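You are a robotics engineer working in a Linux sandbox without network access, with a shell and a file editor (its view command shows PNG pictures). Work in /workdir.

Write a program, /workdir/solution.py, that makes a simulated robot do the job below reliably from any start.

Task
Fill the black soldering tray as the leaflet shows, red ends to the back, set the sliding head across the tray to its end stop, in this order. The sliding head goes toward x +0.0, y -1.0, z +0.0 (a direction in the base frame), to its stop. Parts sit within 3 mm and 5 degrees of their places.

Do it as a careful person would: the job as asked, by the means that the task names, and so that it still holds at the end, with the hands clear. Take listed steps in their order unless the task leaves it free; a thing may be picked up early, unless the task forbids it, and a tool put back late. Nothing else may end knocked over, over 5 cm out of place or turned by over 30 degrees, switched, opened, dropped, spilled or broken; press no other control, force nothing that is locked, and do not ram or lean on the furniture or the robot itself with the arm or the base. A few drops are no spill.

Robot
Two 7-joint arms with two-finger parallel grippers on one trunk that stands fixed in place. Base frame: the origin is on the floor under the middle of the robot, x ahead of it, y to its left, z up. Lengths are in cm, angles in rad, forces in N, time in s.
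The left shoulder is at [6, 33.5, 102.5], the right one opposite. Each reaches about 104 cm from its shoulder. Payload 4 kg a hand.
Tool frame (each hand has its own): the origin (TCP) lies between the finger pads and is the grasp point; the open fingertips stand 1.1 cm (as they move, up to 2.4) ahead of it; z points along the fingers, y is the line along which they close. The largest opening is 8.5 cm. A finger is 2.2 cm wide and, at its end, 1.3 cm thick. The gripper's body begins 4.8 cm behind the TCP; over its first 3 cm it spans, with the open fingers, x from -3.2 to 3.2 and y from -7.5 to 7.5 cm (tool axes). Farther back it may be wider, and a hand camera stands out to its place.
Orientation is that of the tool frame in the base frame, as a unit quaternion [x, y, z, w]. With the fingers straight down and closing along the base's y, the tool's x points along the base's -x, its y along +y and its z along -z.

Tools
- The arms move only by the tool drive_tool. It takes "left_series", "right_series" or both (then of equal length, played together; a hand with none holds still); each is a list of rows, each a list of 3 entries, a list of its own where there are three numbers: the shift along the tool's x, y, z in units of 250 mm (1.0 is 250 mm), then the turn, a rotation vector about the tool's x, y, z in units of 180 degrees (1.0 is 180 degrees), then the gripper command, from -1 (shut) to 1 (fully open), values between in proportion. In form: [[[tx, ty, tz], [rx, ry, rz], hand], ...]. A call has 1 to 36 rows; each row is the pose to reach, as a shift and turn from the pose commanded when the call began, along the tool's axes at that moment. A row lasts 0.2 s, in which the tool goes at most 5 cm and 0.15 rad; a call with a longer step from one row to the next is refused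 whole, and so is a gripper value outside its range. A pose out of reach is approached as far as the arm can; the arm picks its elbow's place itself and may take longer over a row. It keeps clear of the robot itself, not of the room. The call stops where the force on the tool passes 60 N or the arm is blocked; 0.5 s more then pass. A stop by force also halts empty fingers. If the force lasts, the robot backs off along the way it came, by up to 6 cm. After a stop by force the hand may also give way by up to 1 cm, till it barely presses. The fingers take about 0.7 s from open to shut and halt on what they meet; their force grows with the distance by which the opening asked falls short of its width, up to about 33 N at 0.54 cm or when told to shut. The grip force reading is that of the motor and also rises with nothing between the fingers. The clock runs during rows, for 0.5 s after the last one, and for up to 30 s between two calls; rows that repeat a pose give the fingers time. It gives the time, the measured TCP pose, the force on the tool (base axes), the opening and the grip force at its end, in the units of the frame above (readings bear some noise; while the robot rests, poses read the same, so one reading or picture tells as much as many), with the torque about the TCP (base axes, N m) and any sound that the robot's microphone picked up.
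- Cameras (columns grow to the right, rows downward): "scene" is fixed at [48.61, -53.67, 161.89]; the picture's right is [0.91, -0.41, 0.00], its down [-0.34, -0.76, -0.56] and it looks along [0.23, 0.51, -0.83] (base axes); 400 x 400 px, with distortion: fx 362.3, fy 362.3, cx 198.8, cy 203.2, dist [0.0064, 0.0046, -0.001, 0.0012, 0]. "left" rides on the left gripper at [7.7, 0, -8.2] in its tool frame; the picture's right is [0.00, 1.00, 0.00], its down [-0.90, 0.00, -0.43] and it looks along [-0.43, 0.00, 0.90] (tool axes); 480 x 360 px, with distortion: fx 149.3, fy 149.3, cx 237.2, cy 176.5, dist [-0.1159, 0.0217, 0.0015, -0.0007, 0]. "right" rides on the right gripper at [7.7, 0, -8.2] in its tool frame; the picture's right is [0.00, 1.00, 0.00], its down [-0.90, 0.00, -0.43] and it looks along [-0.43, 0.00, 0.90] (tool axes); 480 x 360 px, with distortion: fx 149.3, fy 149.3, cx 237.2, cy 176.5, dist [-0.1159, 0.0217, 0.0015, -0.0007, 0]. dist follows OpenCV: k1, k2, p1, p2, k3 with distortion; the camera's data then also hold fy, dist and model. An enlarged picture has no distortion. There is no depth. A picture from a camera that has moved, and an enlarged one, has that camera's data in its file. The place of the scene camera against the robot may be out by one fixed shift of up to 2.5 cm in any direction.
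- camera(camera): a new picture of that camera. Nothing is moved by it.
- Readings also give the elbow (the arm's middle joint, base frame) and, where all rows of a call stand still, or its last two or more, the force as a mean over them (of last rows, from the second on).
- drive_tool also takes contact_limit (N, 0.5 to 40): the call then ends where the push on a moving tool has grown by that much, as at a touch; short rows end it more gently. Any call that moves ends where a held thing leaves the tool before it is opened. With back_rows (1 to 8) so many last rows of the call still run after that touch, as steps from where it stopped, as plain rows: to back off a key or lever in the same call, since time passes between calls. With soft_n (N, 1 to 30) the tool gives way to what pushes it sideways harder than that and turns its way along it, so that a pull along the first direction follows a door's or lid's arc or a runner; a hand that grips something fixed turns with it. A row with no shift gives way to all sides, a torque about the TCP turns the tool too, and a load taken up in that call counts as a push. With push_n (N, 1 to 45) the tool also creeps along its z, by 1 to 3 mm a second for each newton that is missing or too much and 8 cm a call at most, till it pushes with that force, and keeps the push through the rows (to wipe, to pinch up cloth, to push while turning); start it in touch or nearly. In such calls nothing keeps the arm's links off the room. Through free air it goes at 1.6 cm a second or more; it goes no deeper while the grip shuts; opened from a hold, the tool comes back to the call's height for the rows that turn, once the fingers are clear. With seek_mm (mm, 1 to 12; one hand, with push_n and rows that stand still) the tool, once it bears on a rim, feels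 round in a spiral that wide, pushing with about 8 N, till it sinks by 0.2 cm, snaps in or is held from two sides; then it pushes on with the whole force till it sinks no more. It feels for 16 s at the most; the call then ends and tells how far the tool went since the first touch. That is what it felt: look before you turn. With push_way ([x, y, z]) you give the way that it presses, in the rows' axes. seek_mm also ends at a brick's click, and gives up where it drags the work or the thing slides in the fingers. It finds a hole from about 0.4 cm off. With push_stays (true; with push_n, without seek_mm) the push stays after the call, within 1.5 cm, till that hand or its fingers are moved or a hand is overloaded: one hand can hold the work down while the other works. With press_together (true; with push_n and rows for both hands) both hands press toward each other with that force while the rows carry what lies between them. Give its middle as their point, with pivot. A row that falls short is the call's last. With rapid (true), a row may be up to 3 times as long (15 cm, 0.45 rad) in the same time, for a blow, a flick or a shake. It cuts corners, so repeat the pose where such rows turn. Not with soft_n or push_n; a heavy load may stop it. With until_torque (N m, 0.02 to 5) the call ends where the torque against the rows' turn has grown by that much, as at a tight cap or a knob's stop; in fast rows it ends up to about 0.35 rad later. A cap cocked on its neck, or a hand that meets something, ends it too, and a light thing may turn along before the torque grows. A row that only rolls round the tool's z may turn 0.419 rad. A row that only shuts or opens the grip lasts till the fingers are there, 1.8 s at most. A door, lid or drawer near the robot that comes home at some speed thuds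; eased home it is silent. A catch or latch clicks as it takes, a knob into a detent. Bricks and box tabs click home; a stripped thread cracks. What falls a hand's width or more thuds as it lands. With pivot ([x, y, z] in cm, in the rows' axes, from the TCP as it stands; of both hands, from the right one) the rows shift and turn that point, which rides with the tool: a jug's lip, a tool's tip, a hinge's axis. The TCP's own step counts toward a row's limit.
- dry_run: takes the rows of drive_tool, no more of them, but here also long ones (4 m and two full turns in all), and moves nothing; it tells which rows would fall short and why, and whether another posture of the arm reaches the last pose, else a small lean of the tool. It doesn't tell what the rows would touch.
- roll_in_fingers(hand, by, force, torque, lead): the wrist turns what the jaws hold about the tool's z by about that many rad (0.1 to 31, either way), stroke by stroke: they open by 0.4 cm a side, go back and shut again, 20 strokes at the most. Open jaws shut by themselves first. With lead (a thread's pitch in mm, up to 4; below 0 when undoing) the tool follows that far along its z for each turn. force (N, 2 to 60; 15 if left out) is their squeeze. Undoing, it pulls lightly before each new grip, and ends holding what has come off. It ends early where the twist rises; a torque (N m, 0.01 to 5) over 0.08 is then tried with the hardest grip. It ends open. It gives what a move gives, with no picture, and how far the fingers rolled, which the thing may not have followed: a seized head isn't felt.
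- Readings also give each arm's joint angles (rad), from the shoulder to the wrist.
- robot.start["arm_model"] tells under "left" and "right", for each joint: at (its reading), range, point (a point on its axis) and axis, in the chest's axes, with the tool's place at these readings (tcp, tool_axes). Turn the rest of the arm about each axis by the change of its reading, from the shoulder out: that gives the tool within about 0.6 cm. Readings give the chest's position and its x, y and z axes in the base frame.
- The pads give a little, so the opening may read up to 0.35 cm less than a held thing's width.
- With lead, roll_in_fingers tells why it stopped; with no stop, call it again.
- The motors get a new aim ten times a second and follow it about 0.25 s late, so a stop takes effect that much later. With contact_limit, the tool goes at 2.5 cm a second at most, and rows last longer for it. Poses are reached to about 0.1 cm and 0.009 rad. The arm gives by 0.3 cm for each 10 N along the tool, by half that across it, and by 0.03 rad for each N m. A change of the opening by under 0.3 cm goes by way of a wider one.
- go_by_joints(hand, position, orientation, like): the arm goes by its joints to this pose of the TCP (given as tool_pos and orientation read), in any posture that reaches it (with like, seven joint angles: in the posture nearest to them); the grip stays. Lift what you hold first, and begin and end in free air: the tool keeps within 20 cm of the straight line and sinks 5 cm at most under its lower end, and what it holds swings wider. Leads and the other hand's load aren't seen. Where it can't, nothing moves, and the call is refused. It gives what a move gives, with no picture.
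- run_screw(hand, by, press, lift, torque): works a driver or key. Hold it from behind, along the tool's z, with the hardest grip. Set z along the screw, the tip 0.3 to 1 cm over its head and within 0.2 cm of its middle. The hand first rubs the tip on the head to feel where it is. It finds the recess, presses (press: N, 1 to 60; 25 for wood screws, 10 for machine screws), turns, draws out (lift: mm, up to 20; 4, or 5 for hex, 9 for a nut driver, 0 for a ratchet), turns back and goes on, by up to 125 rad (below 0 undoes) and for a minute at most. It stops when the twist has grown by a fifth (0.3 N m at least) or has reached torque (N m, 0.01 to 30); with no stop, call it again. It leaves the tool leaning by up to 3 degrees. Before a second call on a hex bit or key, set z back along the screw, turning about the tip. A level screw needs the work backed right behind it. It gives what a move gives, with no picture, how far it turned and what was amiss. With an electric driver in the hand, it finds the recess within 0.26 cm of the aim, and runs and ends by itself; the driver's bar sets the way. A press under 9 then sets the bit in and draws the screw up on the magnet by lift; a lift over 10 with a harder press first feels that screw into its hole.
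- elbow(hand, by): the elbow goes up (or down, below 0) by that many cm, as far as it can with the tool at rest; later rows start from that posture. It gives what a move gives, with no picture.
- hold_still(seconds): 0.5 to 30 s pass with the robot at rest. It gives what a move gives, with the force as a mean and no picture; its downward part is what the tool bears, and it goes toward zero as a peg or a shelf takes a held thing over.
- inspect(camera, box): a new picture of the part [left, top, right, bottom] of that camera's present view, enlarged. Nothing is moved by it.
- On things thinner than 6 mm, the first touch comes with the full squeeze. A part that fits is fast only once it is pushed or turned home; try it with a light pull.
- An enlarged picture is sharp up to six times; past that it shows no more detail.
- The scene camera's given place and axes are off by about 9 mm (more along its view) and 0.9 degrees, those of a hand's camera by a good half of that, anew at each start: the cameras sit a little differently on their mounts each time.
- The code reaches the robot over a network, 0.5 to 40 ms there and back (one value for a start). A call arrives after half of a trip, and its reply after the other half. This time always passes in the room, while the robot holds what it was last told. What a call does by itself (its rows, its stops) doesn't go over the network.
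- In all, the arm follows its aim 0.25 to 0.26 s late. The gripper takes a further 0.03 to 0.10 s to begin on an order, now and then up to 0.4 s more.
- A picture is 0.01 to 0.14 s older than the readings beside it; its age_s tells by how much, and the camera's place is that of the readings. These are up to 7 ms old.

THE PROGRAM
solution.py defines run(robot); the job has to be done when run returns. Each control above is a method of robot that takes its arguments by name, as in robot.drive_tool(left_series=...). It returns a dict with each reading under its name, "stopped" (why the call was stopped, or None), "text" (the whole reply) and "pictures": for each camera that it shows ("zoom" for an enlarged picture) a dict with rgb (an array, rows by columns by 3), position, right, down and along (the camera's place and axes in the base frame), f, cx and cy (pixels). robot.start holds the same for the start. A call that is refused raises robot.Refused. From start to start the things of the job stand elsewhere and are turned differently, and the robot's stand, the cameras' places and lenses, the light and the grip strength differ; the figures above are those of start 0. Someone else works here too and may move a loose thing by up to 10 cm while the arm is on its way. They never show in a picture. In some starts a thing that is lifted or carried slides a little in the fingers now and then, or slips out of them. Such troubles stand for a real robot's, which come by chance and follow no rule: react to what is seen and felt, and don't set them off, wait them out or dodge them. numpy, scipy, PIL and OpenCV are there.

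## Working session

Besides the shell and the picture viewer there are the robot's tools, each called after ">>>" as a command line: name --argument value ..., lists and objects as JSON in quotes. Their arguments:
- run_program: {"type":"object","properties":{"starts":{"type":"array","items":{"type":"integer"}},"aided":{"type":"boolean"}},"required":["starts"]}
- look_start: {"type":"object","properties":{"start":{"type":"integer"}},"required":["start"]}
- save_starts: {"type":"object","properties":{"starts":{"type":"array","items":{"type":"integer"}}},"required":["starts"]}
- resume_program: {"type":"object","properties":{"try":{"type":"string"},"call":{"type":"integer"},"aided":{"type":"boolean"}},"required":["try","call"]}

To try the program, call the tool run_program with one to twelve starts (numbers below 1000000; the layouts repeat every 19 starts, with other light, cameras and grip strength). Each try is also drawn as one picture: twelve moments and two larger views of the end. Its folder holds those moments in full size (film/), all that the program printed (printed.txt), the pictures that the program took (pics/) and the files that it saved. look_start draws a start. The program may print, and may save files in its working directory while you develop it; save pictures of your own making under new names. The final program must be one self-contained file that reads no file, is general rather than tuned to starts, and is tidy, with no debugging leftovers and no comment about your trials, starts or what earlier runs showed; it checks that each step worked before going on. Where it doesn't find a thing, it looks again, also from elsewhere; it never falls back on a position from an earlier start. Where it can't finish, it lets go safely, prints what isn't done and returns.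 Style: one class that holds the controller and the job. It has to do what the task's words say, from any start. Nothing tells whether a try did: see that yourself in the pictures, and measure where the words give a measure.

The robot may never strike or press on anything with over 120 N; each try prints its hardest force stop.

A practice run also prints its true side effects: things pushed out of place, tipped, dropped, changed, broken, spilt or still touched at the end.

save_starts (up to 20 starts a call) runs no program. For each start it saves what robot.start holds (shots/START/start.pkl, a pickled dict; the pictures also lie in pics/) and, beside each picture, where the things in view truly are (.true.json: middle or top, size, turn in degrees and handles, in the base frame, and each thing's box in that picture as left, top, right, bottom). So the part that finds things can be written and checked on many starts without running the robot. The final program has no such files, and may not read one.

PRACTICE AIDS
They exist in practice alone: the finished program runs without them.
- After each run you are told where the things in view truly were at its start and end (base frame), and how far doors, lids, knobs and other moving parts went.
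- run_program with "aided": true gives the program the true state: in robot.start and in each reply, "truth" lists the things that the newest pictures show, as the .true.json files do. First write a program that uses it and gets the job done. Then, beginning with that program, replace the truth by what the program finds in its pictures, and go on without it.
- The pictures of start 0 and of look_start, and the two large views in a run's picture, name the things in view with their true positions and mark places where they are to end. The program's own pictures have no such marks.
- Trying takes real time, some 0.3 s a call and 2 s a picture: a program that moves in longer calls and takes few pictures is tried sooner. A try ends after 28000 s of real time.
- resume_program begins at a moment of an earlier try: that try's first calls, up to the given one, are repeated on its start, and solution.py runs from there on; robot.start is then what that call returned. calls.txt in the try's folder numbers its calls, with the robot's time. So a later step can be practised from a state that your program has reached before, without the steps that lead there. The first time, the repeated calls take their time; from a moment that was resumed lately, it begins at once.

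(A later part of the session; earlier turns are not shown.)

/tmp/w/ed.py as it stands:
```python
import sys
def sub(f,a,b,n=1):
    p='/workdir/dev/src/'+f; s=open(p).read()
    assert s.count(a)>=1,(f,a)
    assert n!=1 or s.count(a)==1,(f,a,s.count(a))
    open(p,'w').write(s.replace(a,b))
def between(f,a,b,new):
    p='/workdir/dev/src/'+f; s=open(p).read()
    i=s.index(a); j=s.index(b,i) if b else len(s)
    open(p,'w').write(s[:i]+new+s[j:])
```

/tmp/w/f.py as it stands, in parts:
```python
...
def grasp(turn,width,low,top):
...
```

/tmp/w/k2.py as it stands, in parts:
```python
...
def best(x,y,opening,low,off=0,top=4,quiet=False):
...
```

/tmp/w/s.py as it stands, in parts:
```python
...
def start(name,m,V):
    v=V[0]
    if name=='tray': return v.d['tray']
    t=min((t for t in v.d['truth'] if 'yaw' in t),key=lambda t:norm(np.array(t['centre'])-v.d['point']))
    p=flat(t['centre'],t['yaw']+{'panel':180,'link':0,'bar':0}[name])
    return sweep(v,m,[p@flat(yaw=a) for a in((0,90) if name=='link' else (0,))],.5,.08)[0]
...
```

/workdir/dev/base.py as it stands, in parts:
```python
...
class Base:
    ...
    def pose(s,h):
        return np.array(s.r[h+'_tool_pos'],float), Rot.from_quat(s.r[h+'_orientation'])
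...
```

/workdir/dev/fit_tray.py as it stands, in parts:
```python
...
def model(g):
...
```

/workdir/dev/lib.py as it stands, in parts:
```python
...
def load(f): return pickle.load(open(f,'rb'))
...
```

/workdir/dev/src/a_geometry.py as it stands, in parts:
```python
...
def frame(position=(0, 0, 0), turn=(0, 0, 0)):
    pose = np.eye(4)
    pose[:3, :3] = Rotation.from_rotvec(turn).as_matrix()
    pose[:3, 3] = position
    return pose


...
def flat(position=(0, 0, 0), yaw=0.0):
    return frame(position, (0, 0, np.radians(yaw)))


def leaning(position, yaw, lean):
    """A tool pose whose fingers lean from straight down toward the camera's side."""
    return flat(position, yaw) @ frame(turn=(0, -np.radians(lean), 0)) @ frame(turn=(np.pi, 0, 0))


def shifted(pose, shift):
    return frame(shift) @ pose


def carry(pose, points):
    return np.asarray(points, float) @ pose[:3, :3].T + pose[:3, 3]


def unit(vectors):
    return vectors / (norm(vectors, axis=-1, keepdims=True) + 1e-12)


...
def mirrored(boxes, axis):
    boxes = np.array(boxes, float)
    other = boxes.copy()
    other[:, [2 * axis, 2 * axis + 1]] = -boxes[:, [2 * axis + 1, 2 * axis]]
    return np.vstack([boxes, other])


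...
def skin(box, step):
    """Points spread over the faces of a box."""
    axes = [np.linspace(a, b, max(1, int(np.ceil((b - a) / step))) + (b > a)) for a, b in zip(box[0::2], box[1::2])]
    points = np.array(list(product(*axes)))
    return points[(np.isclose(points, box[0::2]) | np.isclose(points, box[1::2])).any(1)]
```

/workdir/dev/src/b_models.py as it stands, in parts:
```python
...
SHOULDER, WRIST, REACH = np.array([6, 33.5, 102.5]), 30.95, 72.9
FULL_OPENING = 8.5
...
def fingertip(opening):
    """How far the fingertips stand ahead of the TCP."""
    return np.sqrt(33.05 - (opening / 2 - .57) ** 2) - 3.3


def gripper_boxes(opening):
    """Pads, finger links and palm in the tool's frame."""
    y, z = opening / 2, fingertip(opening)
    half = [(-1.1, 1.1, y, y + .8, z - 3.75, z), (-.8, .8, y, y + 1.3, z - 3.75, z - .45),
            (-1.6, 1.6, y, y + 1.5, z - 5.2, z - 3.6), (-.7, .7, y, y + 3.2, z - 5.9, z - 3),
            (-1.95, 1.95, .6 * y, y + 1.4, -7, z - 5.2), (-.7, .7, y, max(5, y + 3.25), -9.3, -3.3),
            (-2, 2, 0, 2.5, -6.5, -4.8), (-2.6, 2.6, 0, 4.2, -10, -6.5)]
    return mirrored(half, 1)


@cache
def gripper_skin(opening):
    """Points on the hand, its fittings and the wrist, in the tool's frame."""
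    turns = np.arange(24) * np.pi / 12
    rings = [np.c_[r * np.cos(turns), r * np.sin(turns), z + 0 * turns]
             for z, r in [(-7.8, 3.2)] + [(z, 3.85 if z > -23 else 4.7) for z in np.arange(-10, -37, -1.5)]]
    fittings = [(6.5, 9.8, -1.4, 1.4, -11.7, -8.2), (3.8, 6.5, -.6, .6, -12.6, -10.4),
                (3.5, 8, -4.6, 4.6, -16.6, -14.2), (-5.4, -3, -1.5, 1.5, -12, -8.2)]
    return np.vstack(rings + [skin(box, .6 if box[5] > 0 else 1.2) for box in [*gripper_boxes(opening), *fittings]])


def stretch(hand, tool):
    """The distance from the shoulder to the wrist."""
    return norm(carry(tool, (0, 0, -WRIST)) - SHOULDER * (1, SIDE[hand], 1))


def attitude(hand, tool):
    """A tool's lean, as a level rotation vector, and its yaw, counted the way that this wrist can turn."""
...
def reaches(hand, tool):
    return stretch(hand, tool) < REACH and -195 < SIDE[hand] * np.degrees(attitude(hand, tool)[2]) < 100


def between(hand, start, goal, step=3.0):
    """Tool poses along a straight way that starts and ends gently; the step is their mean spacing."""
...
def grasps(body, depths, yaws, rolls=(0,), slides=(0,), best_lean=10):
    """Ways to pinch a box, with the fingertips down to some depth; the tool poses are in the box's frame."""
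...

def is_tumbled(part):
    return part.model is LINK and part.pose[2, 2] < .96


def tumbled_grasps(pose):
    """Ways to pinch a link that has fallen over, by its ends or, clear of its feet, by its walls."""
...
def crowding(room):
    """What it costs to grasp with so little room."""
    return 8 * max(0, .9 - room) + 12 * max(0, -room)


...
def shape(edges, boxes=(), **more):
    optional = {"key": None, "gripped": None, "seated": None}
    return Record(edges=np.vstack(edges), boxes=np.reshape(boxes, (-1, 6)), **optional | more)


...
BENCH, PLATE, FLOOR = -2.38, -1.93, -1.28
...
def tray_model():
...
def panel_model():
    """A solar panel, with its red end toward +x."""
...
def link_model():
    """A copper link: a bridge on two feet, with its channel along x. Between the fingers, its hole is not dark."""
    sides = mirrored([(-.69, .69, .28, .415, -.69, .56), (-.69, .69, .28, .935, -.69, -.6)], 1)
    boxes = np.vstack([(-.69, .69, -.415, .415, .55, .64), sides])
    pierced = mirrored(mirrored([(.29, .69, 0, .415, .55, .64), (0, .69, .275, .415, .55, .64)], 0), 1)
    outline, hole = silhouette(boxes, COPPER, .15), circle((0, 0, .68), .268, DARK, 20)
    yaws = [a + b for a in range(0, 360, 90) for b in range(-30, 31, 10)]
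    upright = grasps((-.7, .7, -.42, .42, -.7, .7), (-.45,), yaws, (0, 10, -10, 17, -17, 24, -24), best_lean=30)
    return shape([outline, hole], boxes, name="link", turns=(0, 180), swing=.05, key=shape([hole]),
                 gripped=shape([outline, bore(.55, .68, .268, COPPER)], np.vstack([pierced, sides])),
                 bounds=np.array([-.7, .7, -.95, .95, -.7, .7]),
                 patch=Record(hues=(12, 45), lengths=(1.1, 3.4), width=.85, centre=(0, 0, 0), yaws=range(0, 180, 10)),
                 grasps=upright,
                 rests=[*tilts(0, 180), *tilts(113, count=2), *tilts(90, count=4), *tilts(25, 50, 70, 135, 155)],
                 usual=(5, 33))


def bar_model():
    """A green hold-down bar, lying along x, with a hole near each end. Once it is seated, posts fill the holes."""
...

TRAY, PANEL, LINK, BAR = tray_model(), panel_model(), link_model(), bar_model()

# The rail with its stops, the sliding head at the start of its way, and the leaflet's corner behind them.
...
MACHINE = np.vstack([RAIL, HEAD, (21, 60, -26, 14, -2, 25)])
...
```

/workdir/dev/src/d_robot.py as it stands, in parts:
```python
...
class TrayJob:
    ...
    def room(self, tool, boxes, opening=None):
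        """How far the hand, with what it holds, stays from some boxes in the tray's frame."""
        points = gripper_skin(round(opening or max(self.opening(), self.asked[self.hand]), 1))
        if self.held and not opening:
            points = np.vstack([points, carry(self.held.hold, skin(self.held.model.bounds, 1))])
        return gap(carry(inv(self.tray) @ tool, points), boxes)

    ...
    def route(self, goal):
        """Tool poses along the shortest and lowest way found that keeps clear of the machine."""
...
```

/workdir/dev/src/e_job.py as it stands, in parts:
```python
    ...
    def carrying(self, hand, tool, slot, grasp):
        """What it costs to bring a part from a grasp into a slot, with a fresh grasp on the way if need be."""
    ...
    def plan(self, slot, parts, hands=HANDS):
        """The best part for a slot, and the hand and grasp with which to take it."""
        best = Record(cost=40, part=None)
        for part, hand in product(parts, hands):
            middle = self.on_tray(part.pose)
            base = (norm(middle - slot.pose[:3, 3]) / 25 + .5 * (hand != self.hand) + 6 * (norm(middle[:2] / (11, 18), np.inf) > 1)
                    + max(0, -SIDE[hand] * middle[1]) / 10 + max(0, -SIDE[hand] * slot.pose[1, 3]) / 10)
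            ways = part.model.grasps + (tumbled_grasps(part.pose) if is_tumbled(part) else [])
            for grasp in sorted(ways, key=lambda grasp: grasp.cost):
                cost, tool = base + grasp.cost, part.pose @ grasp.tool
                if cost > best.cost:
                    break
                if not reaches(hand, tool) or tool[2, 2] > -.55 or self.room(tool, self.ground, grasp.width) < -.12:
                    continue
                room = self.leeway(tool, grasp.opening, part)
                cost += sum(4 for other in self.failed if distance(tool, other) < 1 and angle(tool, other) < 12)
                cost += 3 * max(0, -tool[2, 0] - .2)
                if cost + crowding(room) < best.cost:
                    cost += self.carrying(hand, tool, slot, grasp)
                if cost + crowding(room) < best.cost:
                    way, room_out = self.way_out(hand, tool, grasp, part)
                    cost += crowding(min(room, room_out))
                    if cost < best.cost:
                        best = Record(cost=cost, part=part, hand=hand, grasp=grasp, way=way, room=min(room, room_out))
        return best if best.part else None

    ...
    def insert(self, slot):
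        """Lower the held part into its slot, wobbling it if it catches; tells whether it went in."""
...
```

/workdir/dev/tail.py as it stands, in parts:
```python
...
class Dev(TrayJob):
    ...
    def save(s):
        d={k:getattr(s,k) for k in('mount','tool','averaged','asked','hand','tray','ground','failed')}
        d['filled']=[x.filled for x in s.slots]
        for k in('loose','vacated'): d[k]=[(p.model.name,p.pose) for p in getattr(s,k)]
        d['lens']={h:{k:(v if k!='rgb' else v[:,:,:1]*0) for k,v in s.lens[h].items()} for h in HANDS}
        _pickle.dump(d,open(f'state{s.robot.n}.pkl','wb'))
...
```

View /tmp/w/o.png

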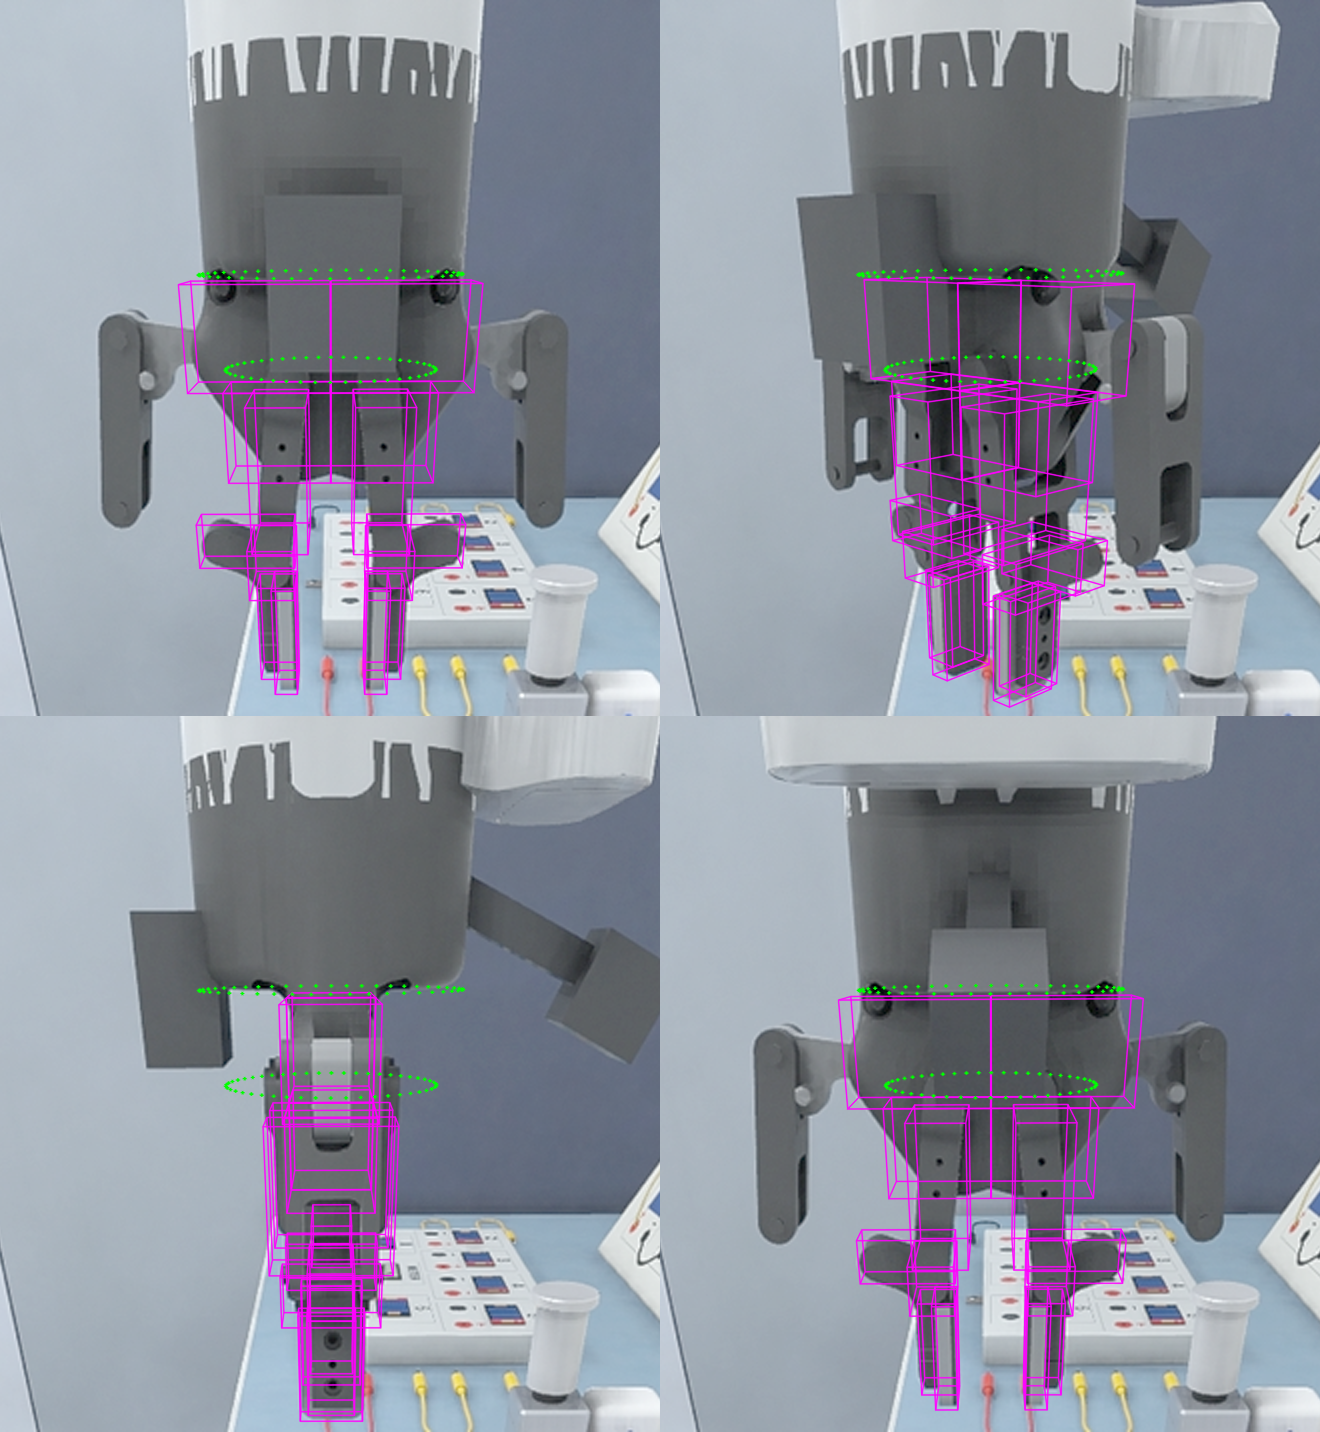

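```bash
cd /workdir; cat > /tmp/w/k6.py <<'E'
exec(open('/workdir/dev/lib.py').read())
from scipy.optimize import differential_evolution as de
T=flat((70.5,-2,76.38)); L=np.array([18.7,21.7,BENCH])
def gb(opening):
    y, z = opening / 2, fingertip(opening)
    half = [(-1.1, 1.1, y, y + .8, z - 3.75, z), (-.8, .8, y, y + 1.3, z - 3.75, z - .45),
            (-1.6, 1.6, y, y + 1.5, z - 5.2, z - 3.6), (-.7, .7, y, y + 3.2, z - 5.8, z - 4.4)]
    return mirrored(half, 1)
@cache
def sk(op):
    y, z = op / 2, fingertip(op)
    t=np.arange(40)*np.pi/20
    rings=[np.c_[a*np.cos(t),b*np.sin(t),z_+0*t] for z_,a,b in [(-4.8,1.5,2),(-5.8,2.1,2.9),(-6.8,2.7,3.7),(-7.8,3.2,4.25),(-9,3.5,4.25)]+[(z_,3.85,3.85) for z_ in np.arange(-10,-23,-.8)]]
    kn=[(x,s*(1.3+(y+.6-1.3)*f+d),-6.6+(z-4.4+6.6)*f) for x in(-1.95,1.95) for s in(1,-1) for f in np.linspace(0,1,14) for d in (-.6,0,.6)]
    fittings = [(6.5, 9.8, -1.4, 1.4, -11.7, -8.2), (3.8, 6.5, -.6, .6, -12.6, -10.4),(3.5, 8, -4.6, 4.6, -16.6, -14.2), (-5.4, -3, -1.5, 1.5, -12, -8.2)]
    return np.vstack(rings+[kn]+[skin(b,.5) for b in gb(op)]+[skin(b,1) for b in fittings])
M=MACHINE
g0=np.array([0,4,-3]); res=.1
X=np.stack(np.meshgrid(*[np.arange(a,b,res) for a,b in((0,32),(4,44),(-3,24))],indexing='ij'),-1).astype(np.float32)
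if os.path.exists('/tmp/w/sdf.npy'): S=np.load('/tmp/w/sdf.npy')
else:
    S=np.full(X.shape[:3],9,np.float32)
    for b in M.astype(np.float32):
        o=np.maximum(b[0::2]-X,X-b[1::2]); S=np.minimum(S,norm(o.clip(min=0),axis=3)+o.max(3).clip(max=0))
    np.save('/tmp/w/sdf.npy',S)
def sd(P):
    i=np.rint((P-g0)/res).astype(int).clip(0,np.array(S.shape)-1); return S[i[:,0],i[:,1],i[:,2]]
def evalp(x,maxop,R0,verbose=False):
    az,el,ro,op,a,b,h=x
    op=round(2.2+op*(maxop-2.2),1); R=leaning((0,0,0),az,90-el)@flat(yaw=ro); s=sk(op)
    c=carry(R,(a,b*(op/2-1.05),fingertip(op)-.3)); sh=L+(0,0,h)-c
    P=carry(R,s)+sh; low=P[:,2].min()-BENCH
    tool=T@shifted(R,sh); st=stretch('left',tool)
    pen=5*max(0,.1-low)+3*max(0,st-R0)
    d=sd(P); g=d.min()
    if verbose: print(f'room {g:.2f} pen {pen:.2f} az {az:.0f} el {el:.0f} ro {ro:.0f} op {op} a {a:.2f} b {b*(op/2-1.05):.2f} h {h:.2f} low {low:.2f} roll {np.degrees(np.arcsin(R[2,1])):.0f}',np.degrees(attitude('left',tool)).round(),'tight',s[d.argmin()].round(1),P[d.argmin()].round(1))
    return -g+pen
if __name__=='__main__':
 for maxop,R0 in ((2.6,72.9),(5.5,72.9),(8.5,72.9)):
  for bounds in ([(-80,-10),(25,75),(-180,180)],[(-10,50),(45,75),(-70,70)]):
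    r=de(evalp,bounds+[(0,1),(-.7,.7),(-1,1),(.6,1.1)],args=(maxop,R0),seed=1,popsize=14,maxiter=90,polish=False); print(maxop,R0,end=' '); evalp(r.x,maxop,R0,True)
E
time python3 /tmp/w/k6.py
```

```text
2.6 72.9 room 0.28 pen 0.00 az -61 el 47 ro 158 op 2.2 a 0.68 b -0.02 h 1.09 low 0.11 roll -15 [ -38.  -21. -218.] tight [-0.  -4.2 -7.8] [13.  24.5  7.5]
2.6 72.9 room 0.00 pen 0.00 az 39 el 52 ro 10 op 2.6 a -0.57 b -0.16 h 1.03 low 0.23 roll -6 [ 24. -30.  29.] tight [ 0.5 -4.2 -7.8] [12.6 21.7  7.5]
5.5 72.9 room 0.20 pen 0.00 az -50 el 56 ro 170 op 4.7 a 0.68 b -1.29 h 1.05 low 0.16 roll -5 [ -26.  -22. -221.] tight [ 0.5 -4.2 -9. ] [13.  24.2  8. ]
5.5 72.9 room 0.36 pen 0.00 az 31 el 56 ro 5 op 5.2 a -0.68 b -1.46 h 1.03 low 0.31 roll -3 [ 18. -29.  26.] tight [-2.  -2.6 -5. ] [14.  20.3  3.6]
8.5 72.9 room 0.84 pen 0.00 az -38 el 60 ro 173 op 8.5 a 0.70 b -3.19 h 1.10 low 0.16 roll -3 [ -19.  -24. -212.] tight [ 2.6 -2.5 -7.8] [14.3 25.8  5.2]
8.5 72.9 room 0.58 pen 0.00 az 24 el 59 ro 8 op 6.7 a -0.67 b -2.30 h 1.07 low 0.11 roll -4 [ 13. -29.  15.] tight [-2.  -2.5 -5.7] [14.2 20.2  4.1]
real	1m59.213s
user	1m40.405s
sys	0m18.876s
```

```bash
cd /workdir; python3 - <<'E'
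import pickle
s=pickle.load(open('/workdir/shots/0/start.pkl','rb'))
m=s['arm_model']['left']
print(m.keys() if isinstance(m,dict) else type(m))
for j in (m['joints'] if 'joints' in m else []): print(j)
E
cat > /tmp/w/k7.py <<'E'
exec(open('/tmp/w/k6.py').read().split("if __name__")[0])
# discrete hook family: no roll, full opening
def hooks(L,op=8.5,a_list=(0,.3,-.3,.6,-.6),rolls=(0,),back=1.1):
    out=[]; s=sk(op)
    for az,lean,side,ro in product(range(-180,180,5),np.arange(-50,51,2.),(1,-1),rolls):
        R=flat(yaw=az)@frame(turn=(np.radians(ro),0,0))@leaning((0,0,0),0,lean)
        P0=carry(R,s); z=.15-P0[:,2].min()
        for a in a_list:
            tip=carry(R,(0,side*op/2,fingertip(op)-.3)); u=unit(R[:3,0]*(1,1,0)); n=unit(R[:3,1]*(1,1,0))
            sh=L+n*side*back-u*a-tip*(1,1,0)+(0,0,z)
            tool=T@shifted(R,sh)
            if stretch('left',tool)>72.9: continue
            d=sd(P0+sh); out.append((round(float(d.min()),2),az,lean,side,a,ro,(-n*side).round(2).tolist(),s[d.argmin()].round(1).tolist(),round(tip[2]+z,2)))
    return sorted(out,reverse=True)
for Lk in ((18.7,21.7),(22.5,21.5)):
    o=hooks(np.array([*Lk,BENCH]),rolls=(0,3,-3))
    seen=set()
    for r in o:
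        key=(r[1]//90,r[3],abs(r[4]),r[5]!=0)
        if key not in seen and r[0]>.1: seen.add(key); print(Lk,r)
E
time python3 /tmp/w/k7.py
```

```text
(18.7, 21.7) (0.58, 145, np.float64(-32.0), -1, 0.6, 3, [0.57, 0.82, -0.0], [0.7, -7.4, -4.7], np.float64(1.47))
(18.7, 21.7) (0.58, -35, np.float64(32.0), 1, -0.6, -3, [0.57, 0.82, -0.0], [-0.7, 7.4, -4.7], np.float64(1.47))
(18.7, 21.7) (0.45, 150, np.float64(-30.0), -1, 0.3, 3, [0.5, 0.87, -0.0], [-0.0, -3.8, -13.2], np.float64(1.45))
(18.7, 21.7) (0.45, -30, np.float64(30.0), 1, -0.3, -3, [0.5, 0.87, -0.0], [0.0, 3.8, -13.2], np.float64(1.45))
(18.7, 21.7) (0.41, 150, np.float64(-28.0), -1, 0, 3, [0.5, 0.87, -0.0], [0.6, -3.8, -12.4], np.float64(1.42))
(18.7, 21.7) (0.41, -30, np.float64(28.0), 1, 0, -3, [0.5, 0.87, -0.0], [-0.6, 3.8, -12.4], np.float64(1.42))
(18.7, 21.7) (0.36, 145, np.float64(-30.0), -1, 0.6, 0, [0.57, 0.82, 0.0], [-0.0, -3.8, -13.2], np.float64(0.96))
(18.7, 21.7) (0.36, -35, np.float64(30.0), 1, -0.6, 0, [0.57, 0.82, -0.0], [0.0, 3.8, -13.2], np.float64(0.96))
(18.7, 21.7) (0.28, 145, np.float64(-30.0), -1, 0.3, 0, [0.57, 0.82, 0.0], [2.3, -3.0, -7.8], np.float64(0.96))
(18.7, 21.7) (0.28, -35, np.float64(30.0), 1, -0.3, 0, [0.57, 0.82, -0.0], [-2.3, 3.0, -7.8], np.float64(0.96))
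(18.7, 21.7) (0.22, 145, np.float64(-28.0), -1, 0, 0, [0.57, 0.82, 0.0], [0.7, -7.0, -4.7], np.float64(0.93))
(18.7, 21.7) (0.22, -35, np.float64(28.0), 1, 0, 0, [0.57, 0.82, -0.0], [-0.7, 7.0, -4.7], np.float64(0.93))
(18.7, 21.7) (0.2, 5, np.float64(26.0), -1, -0.3, 3, [0.09, -1.0, -0.0], [-0.6, -3.8, -12.4], np.float64(1.39))
(22.5, 21.5) (2.9, 135, np.float64(-50.0), -1, 0.6, 0, [0.71, 0.71, 0.0], [0.7, -7.4, -4.7], np.float64(1.86))
(22.5, 21.5) (2.73, 140, np.float64(-46.0), -1, 0.3, 3, [0.64, 0.77, -0.0], [1.6, -3.8, -9.0], np.float64(1.64))
(22.5, 21.5) (2.73, -40, np.float64(46.0), 1, -0.3, -3, [0.64, 0.77, -0.0], [-1.6, 3.8, -9.0], np.float64(1.64))
(22.5, 21.5) (2.72, 135, np.float64(-46.0), -1, 0.6, -3, [0.71, 0.71, 0.0], [3.5, -4.6, -14.2], np.float64(1.19))
(22.5, 21.5) (2.7, 135, np.float64(-50.0), -1, 0.3, 0, [0.71, 0.71, 0.0], [0.7, -7.4, -4.7], np.float64(1.86))
(22.5, 21.5) (2.7, -45, np.float64(50.0), 1, -0.3, 0, [0.71, 0.71, -0.0], [-0.7, 7.4, -4.7], np.float64(1.19))
(22.5, 21.5) (2.69, -40, np.float64(48.0), 1, -0.6, -3, [0.64, 0.77, -0.0], [-1.6, 3.8, -9.0], np.float64(1.65))
(22.5, 21.5) (2.63, -40, np.float64(44.0), 1, -0.6, 0, [0.64, 0.77, -0.0], [-2.3, 3.1, -11.6], np.float64(1.13))
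(22.5, 21.5) (2.57, 140, np.float64(-42.0), -1, 0, 0, [0.64, 0.77, 0.0], [1.6, -3.8, -9.0], np.float64(1.11))
(22.5, 21.5) (2.57, -40, np.float64(42.0), 1, 0, 0, [0.64, 0.77, -0.0], [-1.6, 3.8, -9.0], np.float64(1.11))
(22.5, 21.5) (2.52, 140, np.float64(-46.0), -1, 0, 3, [0.64, 0.77, -0.0], [1.6, -3.8, -9.0], np.float64(1.64))
(22.5, 21.5) (2.52, -40, np.float64(46.0), 1, 0, -3, [0.64, 0.77, -0.0], [-1.6, 3.8, -9.0], np.float64(1.64))Traceback (most recent call last):
  File "<stdin>", line 3, in <module>
KeyError: 'arm_model'

real	0m40.417s
user	0m38.611s
sys	0m1.921s
```

```bash
cd /workdir; cat > /tmp/w/e1.py <<'E'
import sys; sys.path.insert(0,'/tmp/w')
from ed import *
between('b_models.py' if 'def gripper_boxes' in open('/workdir/dev/src/b_models.py').read() else 'a_geometry.py','def gripper_boxes(opening):','def stretch(','''def gripper_boxes(opening):
    """Pads, finger links and palm in the tool's frame."""
    y, z = opening / 2, fingertip(opening)
    half = [(-1.1, 1.1, y, y + .8, z - 3.75, z), (-.8, .8, y, y + 1.3, z - 3.75, z - .45),
            (-1.6, 1.6, y, y + 1.4, z - 5.2, z - 3.6), (-.7, .7, y, y + 3.15, z - 5.7, z - 4.2),
            (-1.95, 1.95, .6 * y, y + 1.2, -5.4, z - 5.2), (-1.95, 1.95, 0, y / 2 + 1.6, -7.1, -4.8)]
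    return mirrored(half, 1)


@cache
def gripper_skin(opening):
    """Points on the hand, its fittings and the wrist, in the tool's frame."""
    turns = np.arange(28) * np.pi / 14
    sections = [(2.1, 2.9, -5.8), (2.7, 3.7, -6.8), (3.2, 4.25, -7.8), (3.5, 4.25, -9)]
    sections += [(3.85, 3.85, z) for z in range(-10, -23, -1)] + [(4.7, 4.7, z) for z in range(-23, -38, -2)]
    rings = [np.c_[x * np.cos(turns), y * np.sin(turns), z + 0 * turns] for x, y, z in sections]
    fittings = [(6.5, 9.8, -1.4, 1.4, -11.7, -8.2), (3.8, 6.5, -.6, .6, -12.6, -10.4),
                (3.5, 8, -4.6, 4.6, -16.6, -14.2), (-5.4, -3, -1.5, 1.5, -12, -8.2)]
    return np.vstack(rings + [skin(box, .75) for box in gripper_boxes(opening)] + [skin(box, 1.2) for box in fittings])


''')
sub('b_models.py','''def is_tumbled(part):''','''def sweeps():
    """Ways to set one finger of the wide-open hand behind a link, to sweep it out of a corner."""
    ways = []
    for yaw, lean, side in product(range(0, 360, 10), range(20, 51, 2), (1, -1)):
        turn = leaning((0, 0, 0), yaw, lean)
        x, y, _ = carry(turn, (-.6, side * (FULL_OPENING / 2 - 1), fingertip(FULL_OPENING) - .3))
        rise = -.53 - carry(turn, (-1.1, 0, fingertip(FULL_OPENING)))[2]
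        ways.append(Record(tool=shifted(turn, (-x, -y, rise)), width=None, opening=FULL_OPENING, bite=.35,
                           up=np.array([0, 0, 1]), cost=8 + lean / 20, sweep=-2.2 * side * turn[:3, 1]))
    return ways


def is_tumbled(part):''')
sub('b_models.py','''    return 8 * max(0, .9 - room) + 12 * max(0, -room)''','''    return 8 * max(0, .9 - room) + 25 * max(0, .2 - room)''')
sub('b_models.py','''                 grasps=upright,''','''                 grasps=upright,''')
sub('e_job.py','''            ways = part.model.grasps + (tumbled_grasps(part.pose) if is_tumbled(part) else [])
''','''            ways = part.model.grasps + (tumbled_grasps(part.pose) if is_tumbled(part) else [])
            if part.model is LINK and not is_tumbled(part) and middle[2] < BENCH + 1:
                ways = ways + SWEEPS
''')
sub('e_job.py','''                if not reaches(hand, tool) or tool[2, 2] > -.55 or self.room(tool, self.ground, grasp.width) < -.12:
                    continue
''','''                if (not reaches(hand, tool) or tool[2, 2] > -.55
                        or self.room(tool, self.ground, grasp.width or grasp.opening) < -.12):
                    continue
''')
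sub('e_job.py','''                if cost + crowding(room) < best.cost:
                    cost += self.carrying(hand, tool, slot, grasp)
''','''                if cost + crowding(room) < best.cost and grasp.width:
                    cost += self.carrying(hand, tool, slot, grasp)
''')
sub('b_models.py','''TRAY, PANEL, LINK, BAR = tray_model(), panel_model(), link_model(), bar_model()
''','''TRAY, PANEL, LINK, BAR, SWEEPS = tray_model(), panel_model(), link_model(), bar_model(), sweeps()
''')
E
python3 /tmp/w/e1.py
cat > /tmp/w/k8.py <<'E'
exec(open('/workdir/dev/lib.py').read())
class R: pass
st=load('/workdir/shots/0/start.pkl'); r=R(); r.start=st
j=TrayJob(r); j.tray=flat((70.5,-2,76.38)); j.note=lambda *a:None
print(len(gripper_skin(2.4)))
links=[(18.7,21.7,36),(20,23.5,-34),(20,23.5,56),(20.6,24.4,-34),(18.8,25.2,-11),(22.5,21.5,-8),(16.8,26.5,-13),(23.3,26.6,18),(18.7,26.4,36),(22.4,24.7,-21),(16.1,26.9,1),(20,25.1,-10),(17.8,29.8,-17),(15.9,30.9,23),(14.1,31.6,16)]
for x,y,yw in links:
    p=Record(model=LINK,pose=j.tray@flat((x,y,BENCH+.7),yw),examined=False); j.loose=[p]; t=time.time()
    b=j.plan(j.slots[8],[p])
    tool=p.pose@b.grasp.tool
    j.hand=b.hand; j.asked['left']=b.grasp.opening; j.state=dict(st,left_gripper_width=b.grasp.opening); j.tool['left']=j.tray@leaning((0,9,8),-90,30)
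    t1=time.time()-t; t=time.time()
    try: n=len(j.route(shifted(tool,b.way)))
    except Mishap as e: n=str(e)
    print((x,y,yw),'cost %.1f room %.2f'%(b.cost,b.room),b.grasp.width,b.grasp.opening,np.degrees(attitude(b.hand,tool)).round(),b.way.round(1),'roll',np.degrees(tool[2,1]).round(),n,'%.1f s %.1f s'%(t1,time.time()-t))
E
python3 /tmp/w/k8.py
```

```text
1910
(18.7, 21.7, 36) cost 21.8 room 0.22 None 8.5 [-17. -25. -34.] [0.  0.  4.2] roll 0.0 34 10.3 s 1.5 s
(20, 23.5, -34) cost 16.4 room 0.90 None 8.5 [-11. -26. -24.] [-0.1  0.9  4.1] roll 0.0 30 3.1 s 1.1 s
(20, 23.5, 56) cost 16.4 room 0.90 None 8.5 [-11. -26. -24.] [-0.1  0.9  4.1] roll 0.0 30 3.0 s 1.2 s
(20.6, 24.4, -34) cost 14.2 room 0.84 0.84 2.3 [-24. -25. -44.] [0.  0.  4.2] roll 0.0 25 1.6 s 0.9 s
(18.8, 25.2, -11) cost 17.7 room 0.66 0.84 2.1 [-17. -20.   2.] [-1.2  2.4  3.2] roll 17.0 34 6.2 s 1.3 s
(22.5, 21.5, -8) cost 16.8 room 0.90 None 8.5 [-17. -32. -28.] [0.  0.  4.2] roll 0.0 30 2.7 s 1.0 s
(16.8, 26.5, -13) cost 20.4 room 0.19 0.84 1.9 [-20. -16. -10.] [-1.   2.6  3.1] roll 17.0 31 8.5 s 0.8 s
(23.3, 26.6, 18) cost 15.6 room 0.90 1.4 2.6 [-20. -28. -67.] [-1.9  1.4  3.5] roll -17.0 22 1.8 s 0.9 s
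(18.7, 26.4, 36) cost 16.1 room 0.90 None 8.5 [ -2. -22.  -4.] [0.  0.  4.2] roll 0.0 35 3.4 s 1.3 s
(22.4, 24.7, -21) cost 13.8 room 0.90 0.84 2.3 [-18. -30. -31.] [0.  0.  4.2] roll 0.0 27 0.8 s 0.7 s
(16.1, 26.9, 1) cost 23.1 room 0.22 0.84 2.0 [-23. -16.   4.] [-0.9  2.7  3.1] roll 23.0 33 10.2 s 1.0 s
(20, 25.1, -10) cost 15.8 room 0.87 0.84 2.6 [-19. -23. -40.] [0.1 1.5 3.9] roll 0.0 26 2.2 s 1.0 s
(17.8, 29.8, -17) cost 9.6 room 0.90 0.84 2.0 [ -6. -19. -17.] [0.  0.  4.2] roll 0.0 32 0.4 s 1.1 s
(15.9, 30.9, 23) cost 12.8 room 0.90 0.84 1.8 [ -3. -18.  24.] [0.  0.  4.2] roll 10.0 40 1.9 s 1.7 s
(14.1, 31.6, 16) cost 12.7 room 0.89 0.84 1.8 [ -7. -12.  17.] [0.  0.  4.2] roll 10.0 37 2.2 s 1.4 s
```

```bash
cd /workdir; cat > /tmp/w/k9.py <<'E'
exec(open('/tmp/w/k6.py').read().split("def evalp")[0])
def table(x,y,yw,G,n=6):
    P=flat((x,y,BENCH+.7),yw); res=[]
    for g in G:
        t=P@g.tool
        if t[2,2]>-.55 or stretch('left',T@t)>REACH or not reaches('left',T@t): continue
        s=gripper_skin(g.opening); Q=carry(t,s); d=sd(Q)
        res.append((d.min(),g,t,s[d.argmin()],Q[d.argmin()]))
    res.sort(key=lambda r:r[1].cost+crowding(r[0]))
    for r,g,t,s,q in res[:n]: print('   %.2f cost %.1f'%(r,g.cost),g.width,g.opening,np.degrees(attitude('left',T@t)).round(),'roll',np.degrees(t[2,1]).round(),'bite %.2f'%g.bite,s.round(1),q.round(1))
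yaws = [a + b for a in range(0, 360, 90) for b in range(-30, 31, 10)]
t0=time.time()
G2=grasps((-.7, .7, -.42, .42, -.7, .7), (-.45,), yaws, (0, 10, -10, 17, -17), slides=(.5,-.5), best_lean=30); print(len(G2),time.time()-t0)
src=open('/workdir/dev/src/b_models.py').read(); s=src[src.index('def sweeps'):src.index('def is_tumbled')].replace('range(20, 51, 2)','range(10, 51, 2)').replace('range(0, 360, 10)','range(0, 360, 5)'); exec(s); S2=sweeps()
for l in [(18.7,21.7,36),(16.8,26.5,-13),(16.1,26.9,1),(18.8,25.2,-11)]:
    print(l); table(*l,LINK.grasps,3); print('  slides'); table(*l,G2,3); print('  sweeps'); table(*l,S2,4)
E
python3 /tmp/w/k9.py
```

```text
5880 2.0692079067230225
(18.7, 21.7, 36)
   -0.30 cost 1.7 0.84 2.0 [ 21. -28.  36.] roll 0.0 bite 0.55 [ 0.7 -4.1 -7.8] [12.5 22.3  7.3]
   -0.30 cost 1.9 0.84 2.0 [ 24. -32.  36.] roll 0.0 bite 0.59 [-0.7 -4.2 -3.3] [13.4 23.   2.5]
   -0.10 cost 8.6 0.84 2.0 [  25.  -32. -158.] roll 10.0 bite 0.50 [ 2.   2.2 -4.7] [13.2 20.6  3.3]
  slides
   0.10 cost 10.6 1.4 2.6 [-32. -21. -29.] roll 17.0 bite 0.30 [-4.6  1.5 -8.2] [11.7 27.   5.1]
   0.00 cost 11.2 0.84 2.5 [ 18. -29.   1.] roll -17.0 bite 0.33 [-1.5 -3.8 -9. ] [12.7 22.   8.7]
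   -0.20 cost 6.4 1.4 2.3 [-45. -24. -49.] roll 10.0 bite 0.56 [-1.4  3.8 -7.8] [12.  26.2  4.9]
  sweeps
   0.20 cost 9.5 None 8.5 [-17. -25. -34.] roll 0.0 bite 0.35 [-2.   5.4 -5.4] [13.9 22.3  3. ]
   0.20 cost 9.6 None 8.5 [-20. -25. -39.] roll 0.0 bite 0.35 [-2.   5.4 -5.4] [13.9 22.8  2.9]
   0.10 cost 9.6 None 8.5 [-18. -27. -34.] roll 0.0 bite 0.35 [-2.   5.4 -5.4] [13.8 22.4  2.9]
   0.00 cost 9.7 None 8.5 [-21. -26. -39.] roll 0.0 bite 0.35 [-2.   5.4 -5.4] [13.7 22.9  2.7]
(16.8, 26.5, -13)
   0.22 cost 7.1 0.84 1.9 [-20. -16. -10.] roll 17.0 bite 0.34 [-2.   2.2 -4.7] [12.9 27.1  5. ]
   0.28 cost 9.3 0.84 2.0 [-28. -20.  -8.] roll 23.0 bite 0.26 [-2.   2.2 -3.4] [13.2 27.2  3.8]
   0.22 cost 9.1 0.84 1.9 [ -20.  -16. -190.] roll -17.0 bite 0.34 [ 2.  -2.2 -4.7] [12.9 27.1  5. ]
  slides
   0.28 cost 6.3 0.84 1.8 [-14. -17. -11.] roll 10.0 bite 0.45 [-2.   2.1 -5.4] [13.  26.4  5.3]
   0.28 cost 8.3 0.84 1.8 [ -14.  -17. -191.] roll -10.0 bite 0.45 [ 2.  -2.1 -5.4] [13.  26.4  5.3]
   0.22 cost 8.3 0.84 1.9 [-21. -21.  -9.] roll 17.0 bite 0.35 [-2.   2.2 -4.7] [13.  27.   4.7]
  sweeps
   0.00 cost 8.9 None 8.5 [  2. -18.   7.] roll 0.0 bite 0.35 [-2.   4.  -5.4] [13.7 25.4  3.7]
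   0.00 cost 8.9 None 8.5 [  5. -17.  17.] roll 0.0 bite 0.35 [-2.4  1.6 -6.8] [12.4 26.9  4.9]
   -0.10 cost 8.9 None 8.5 [  1. -18.   2.] roll 0.0 bite 0.35 [-2.   4.7 -5.4] [13.6 24.9  3.7]
   -0.10 cost 8.9 None 8.5 [  4. -18.  12.] roll 0.0 bite 0.35 [-2.   3.7 -5.9] [13.6 25.3  4.2]
(16.1, 26.9, 1)
   0.20 cost 10.1 0.84 2.0 [-23. -16.   4.] roll 23.0 bite 0.24 [-2.   1.7 -2.8] [13.2 27.1  3.5]
   0.36 cost 11.5 0.84 2.2 [-21. -15.  13.] roll 23.0 bite 0.23 [-2.   0.7 -2.8] [13.3 27.7  3.3]
   0.36 cost 12.5 0.84 2.2 [ -21.  -15. -167.] roll -23.0 bite 0.23 [ 2.  -0.7 -2.8] [13.3 27.7  3.3]
  slides
   0.32 cost 8.8 0.84 1.9 [-16. -16.   3.] roll 17.0 bite 0.34 [-2.   2.2 -4.7] [13.1 26.6  5.2]
   0.32 cost 10.3 0.84 1.9 [ -16.  -16. -177.] roll -17.0 bite 0.34 [ 2.  -2.2 -4.7] [13.1 26.6  5.2]
   0.37 cost 11.1 0.84 2.3 [-12. -16.  22.] roll 17.0 bite 0.34 [-2.   2.3 -4.1] [14.  25.6  4.9]
  sweeps
   0.10 cost 10.5 None 8.5 [-48. -14. -74.] roll 0.0 bite 0.35 [ 2.   2.6 -4.1] [ 9.9 27.3  3.5]
   0.10 cost 10.5 None 8.5 [-47. -18. -69.] roll 0.0 bite 0.35 [ 2.   2.6 -4.1] [ 9.9 26.8  3.5]
   0.00 cost 10.3 None 8.5 [-44. -13. -74.] roll 0.0 bite 0.35 [ 2.   2.6 -4.1] [10.  27.   3.6]
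   0.00 cost 10.4 None 8.5 [-46. -13. -74.] roll 0.0 bite 0.35 [ 2.   2.6 -4.1] [10.  27.2  3.5]
(18.8, 25.2, -11)
   0.80 cost 6.3 0.84 2.2 [-23. -21. -28.] roll 10.0 bite 0.45 [-0.7  4.2 -3.3] [14.5 23.8  3.8]
   0.94 cost 7.5 0.84 2.1 [-25. -23. -16.] roll 17.0 bite 0.35 [-2.   2.2 -4.7] [14.2 26.3  4.4]
   0.81 cost 6.8 0.84 1.9 [-20. -22.  -7.] roll 17.0 bite 0.35 [-2.   2.2 -4.7] [14.5 25.6  4.7]
  slides
   1.06 cost 7.8 0.84 2.2 [-23. -21. -28.] roll 10.0 bite 0.45 [-2.   2.3 -4.7] [14.4 26.3  4.1]
   1.13 cost 8.3 0.84 1.9 [-20. -22.  -7.] roll 17.0 bite 0.35 [-1.5  3.8 -9. ] [13.5 25.4  9.1]
   0.72 cost 7.1 0.84 2.0 [-18. -20. -19.] roll 10.0 bite 0.44 [-1.5  3.8 -9. ] [13.1 25.2  8.7]
  sweeps
   0.90 cost 9.2 None 8.5 [ -7. -23. -16.] roll 0.0 bite 0.35 [-2.   5.4 -5.4] [14.6 24.1  3.4]
   0.73 cost 9.1 None 8.5 [ -2. -22.  -6.] roll 0.0 bite 0.35 [ -0.9   3.8 -15. ] [12.6 25.3 12.8]
   0.70 cost 9.3 None 8.5 [ -7. -25. -16.] roll 0.0 bite 0.35 [-2.   5.4 -5.4] [14.4 24.2  3.3]
   0.68 cost 9.2 None 8.5 [ -5. -24. -11.] roll 0.0 bite 0.35 [-2.   3.7 -7.1] [14.3 25.6  5. ]
```

```bash
cd /workdir; cat > /tmp/w/e1.py <<'E'
import sys; sys.path.insert(0,'/tmp/w')
from ed import *
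F='b_models.py' if 'def gripper_boxes' in open('/workdir/dev/src/b_models.py').read() else 'a_geometry.py'
between(F,'def gripper_boxes(opening):','@cache','''def gripper_boxes(opening):
    """Pads, finger links and palm in the tool's frame; the slanting links are made of short pieces."""
    y, z = opening / 2, fingertip(opening)
    half = [(-1.1, 1.1, y, y + .8, z - 3.75, z), (-.8, .8, y, y + 1.3, z - 3.75, z - .45),
            (-1.5, 1.5, y, y + 1.4, z - 5, z - 3.6), (-.7, .7, y, y + 3.15, z - 5.7, z - 4.2),
            (-1.5, 1.5, 0, 2, -7.1, -4.8)]
    for y, z in np.linspace((1.27, -7.5), (y + .7, z - 4.2), 7)[1:-1]:
        half.append((-1.9, 1.9, y - .65, y + .65, z - .5, z + .45))
    return mirrored(half, 1)


''')
sub('b_models.py','range(20, 51, 2), (1, -1)','range(10, 51, 2), (1, -1)')
sub('b_models.py','''(-.45,), yaws, (0, 10, -10, 17, -17, 24, -24), best_lean=30)''','''(-.45,), yaws, (0, 10, -10, 17, -17, 24, -24),
                     slides=(0, .5), best_lean=30)''')
E
python3 /tmp/w/e1.py; python3 /tmp/w/k8.py
```

```text
2170
(18.7, 21.7, 36) cost 20.3 room 0.41 None 8.5 [-17. -25. -34.] [0.  0.  4.2] roll 0.0 28 16.6 s 1.0 s
(20, 23.5, -34) cost 16.4 room 0.90 None 8.5 [-11. -26. -24.] [-1.8  0.8  3.7] roll 0.0 31 4.8 s 1.1 s
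(20, 23.5, 56) cost 15.8 room 0.90 1.4 2.4 [-34. -26. -28.] [0.  0.  4.2] roll 17.0 27 4.0 s 0.6 s
(20.6, 24.4, -34) cost 14.2 room 0.84 0.84 2.3 [-24. -25. -44.] [0.  0.  4.2] roll 0.0 25 2.3 s 1.0 s
(18.8, 25.2, -11) cost 16.2 room 0.90 None 8.5 [ -5. -24. -11.] [0.  0.  4.2] roll 0.0 34 5.5 s 1.3 s
(22.5, 21.5, -8) cost 16.8 room 0.90 None 8.5 [-17. -32. -28.] [0.  0.  4.2] roll 0.0 30 5.1 s 1.1 s
(16.8, 26.5, -13) cost 19.2 room 0.23 0.84 1.8 [-14. -17. -11.] [-1.1  2.3  3.3] roll 10.0 31 13.5 s 0.9 s
(23.3, 26.6, 18) cost 15.6 room 0.90 1.4 2.6 [-20. -28. -67.] [-1.9  1.4  3.5] roll -17.0 22 2.9 s 1.0 s
(18.7, 26.4, 36) cost 16.1 room 0.90 None 8.5 [ -2. -22.  -4.] [0.  0.  4.2] roll 0.0 35 5.7 s 1.6 s
(22.4, 24.7, -21) cost 13.8 room 0.90 0.84 2.3 [-18. -30. -31.] [0.  0.  4.2] roll 0.0 27 1.2 s 0.8 s
(16.1, 26.9, 1) cost 20.6 room 0.38 0.84 1.9 [-16. -16.   3.] [-1.1  1.2  3.9] roll 17.0 34 16.4 s 1.0 s
(20, 25.1, -10) cost 15.8 room 0.87 0.84 2.6 [-19. -23. -40.] [0.1 1.5 3.9] roll 0.0 26 3.4 s 1.1 s
(17.8, 29.8, -17) cost 9.6 room 0.90 0.84 2.0 [ -6. -19. -17.] [0.  0.  4.2] roll 0.0 32 0.4 s 1.1 s
(15.9, 30.9, 23) cost 12.8 room 0.90 0.84 1.8 [ -3. -18.  24.] [0.  0.  4.2] roll 10.0 40 2.6 s 1.6 s
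(14.1, 31.6, 16) cost 12.7 room 0.75 0.84 2.0 [  4. -14.  16.] [0.  0.  4.2] roll 0.0 39 2.5 s 1.5 s
```

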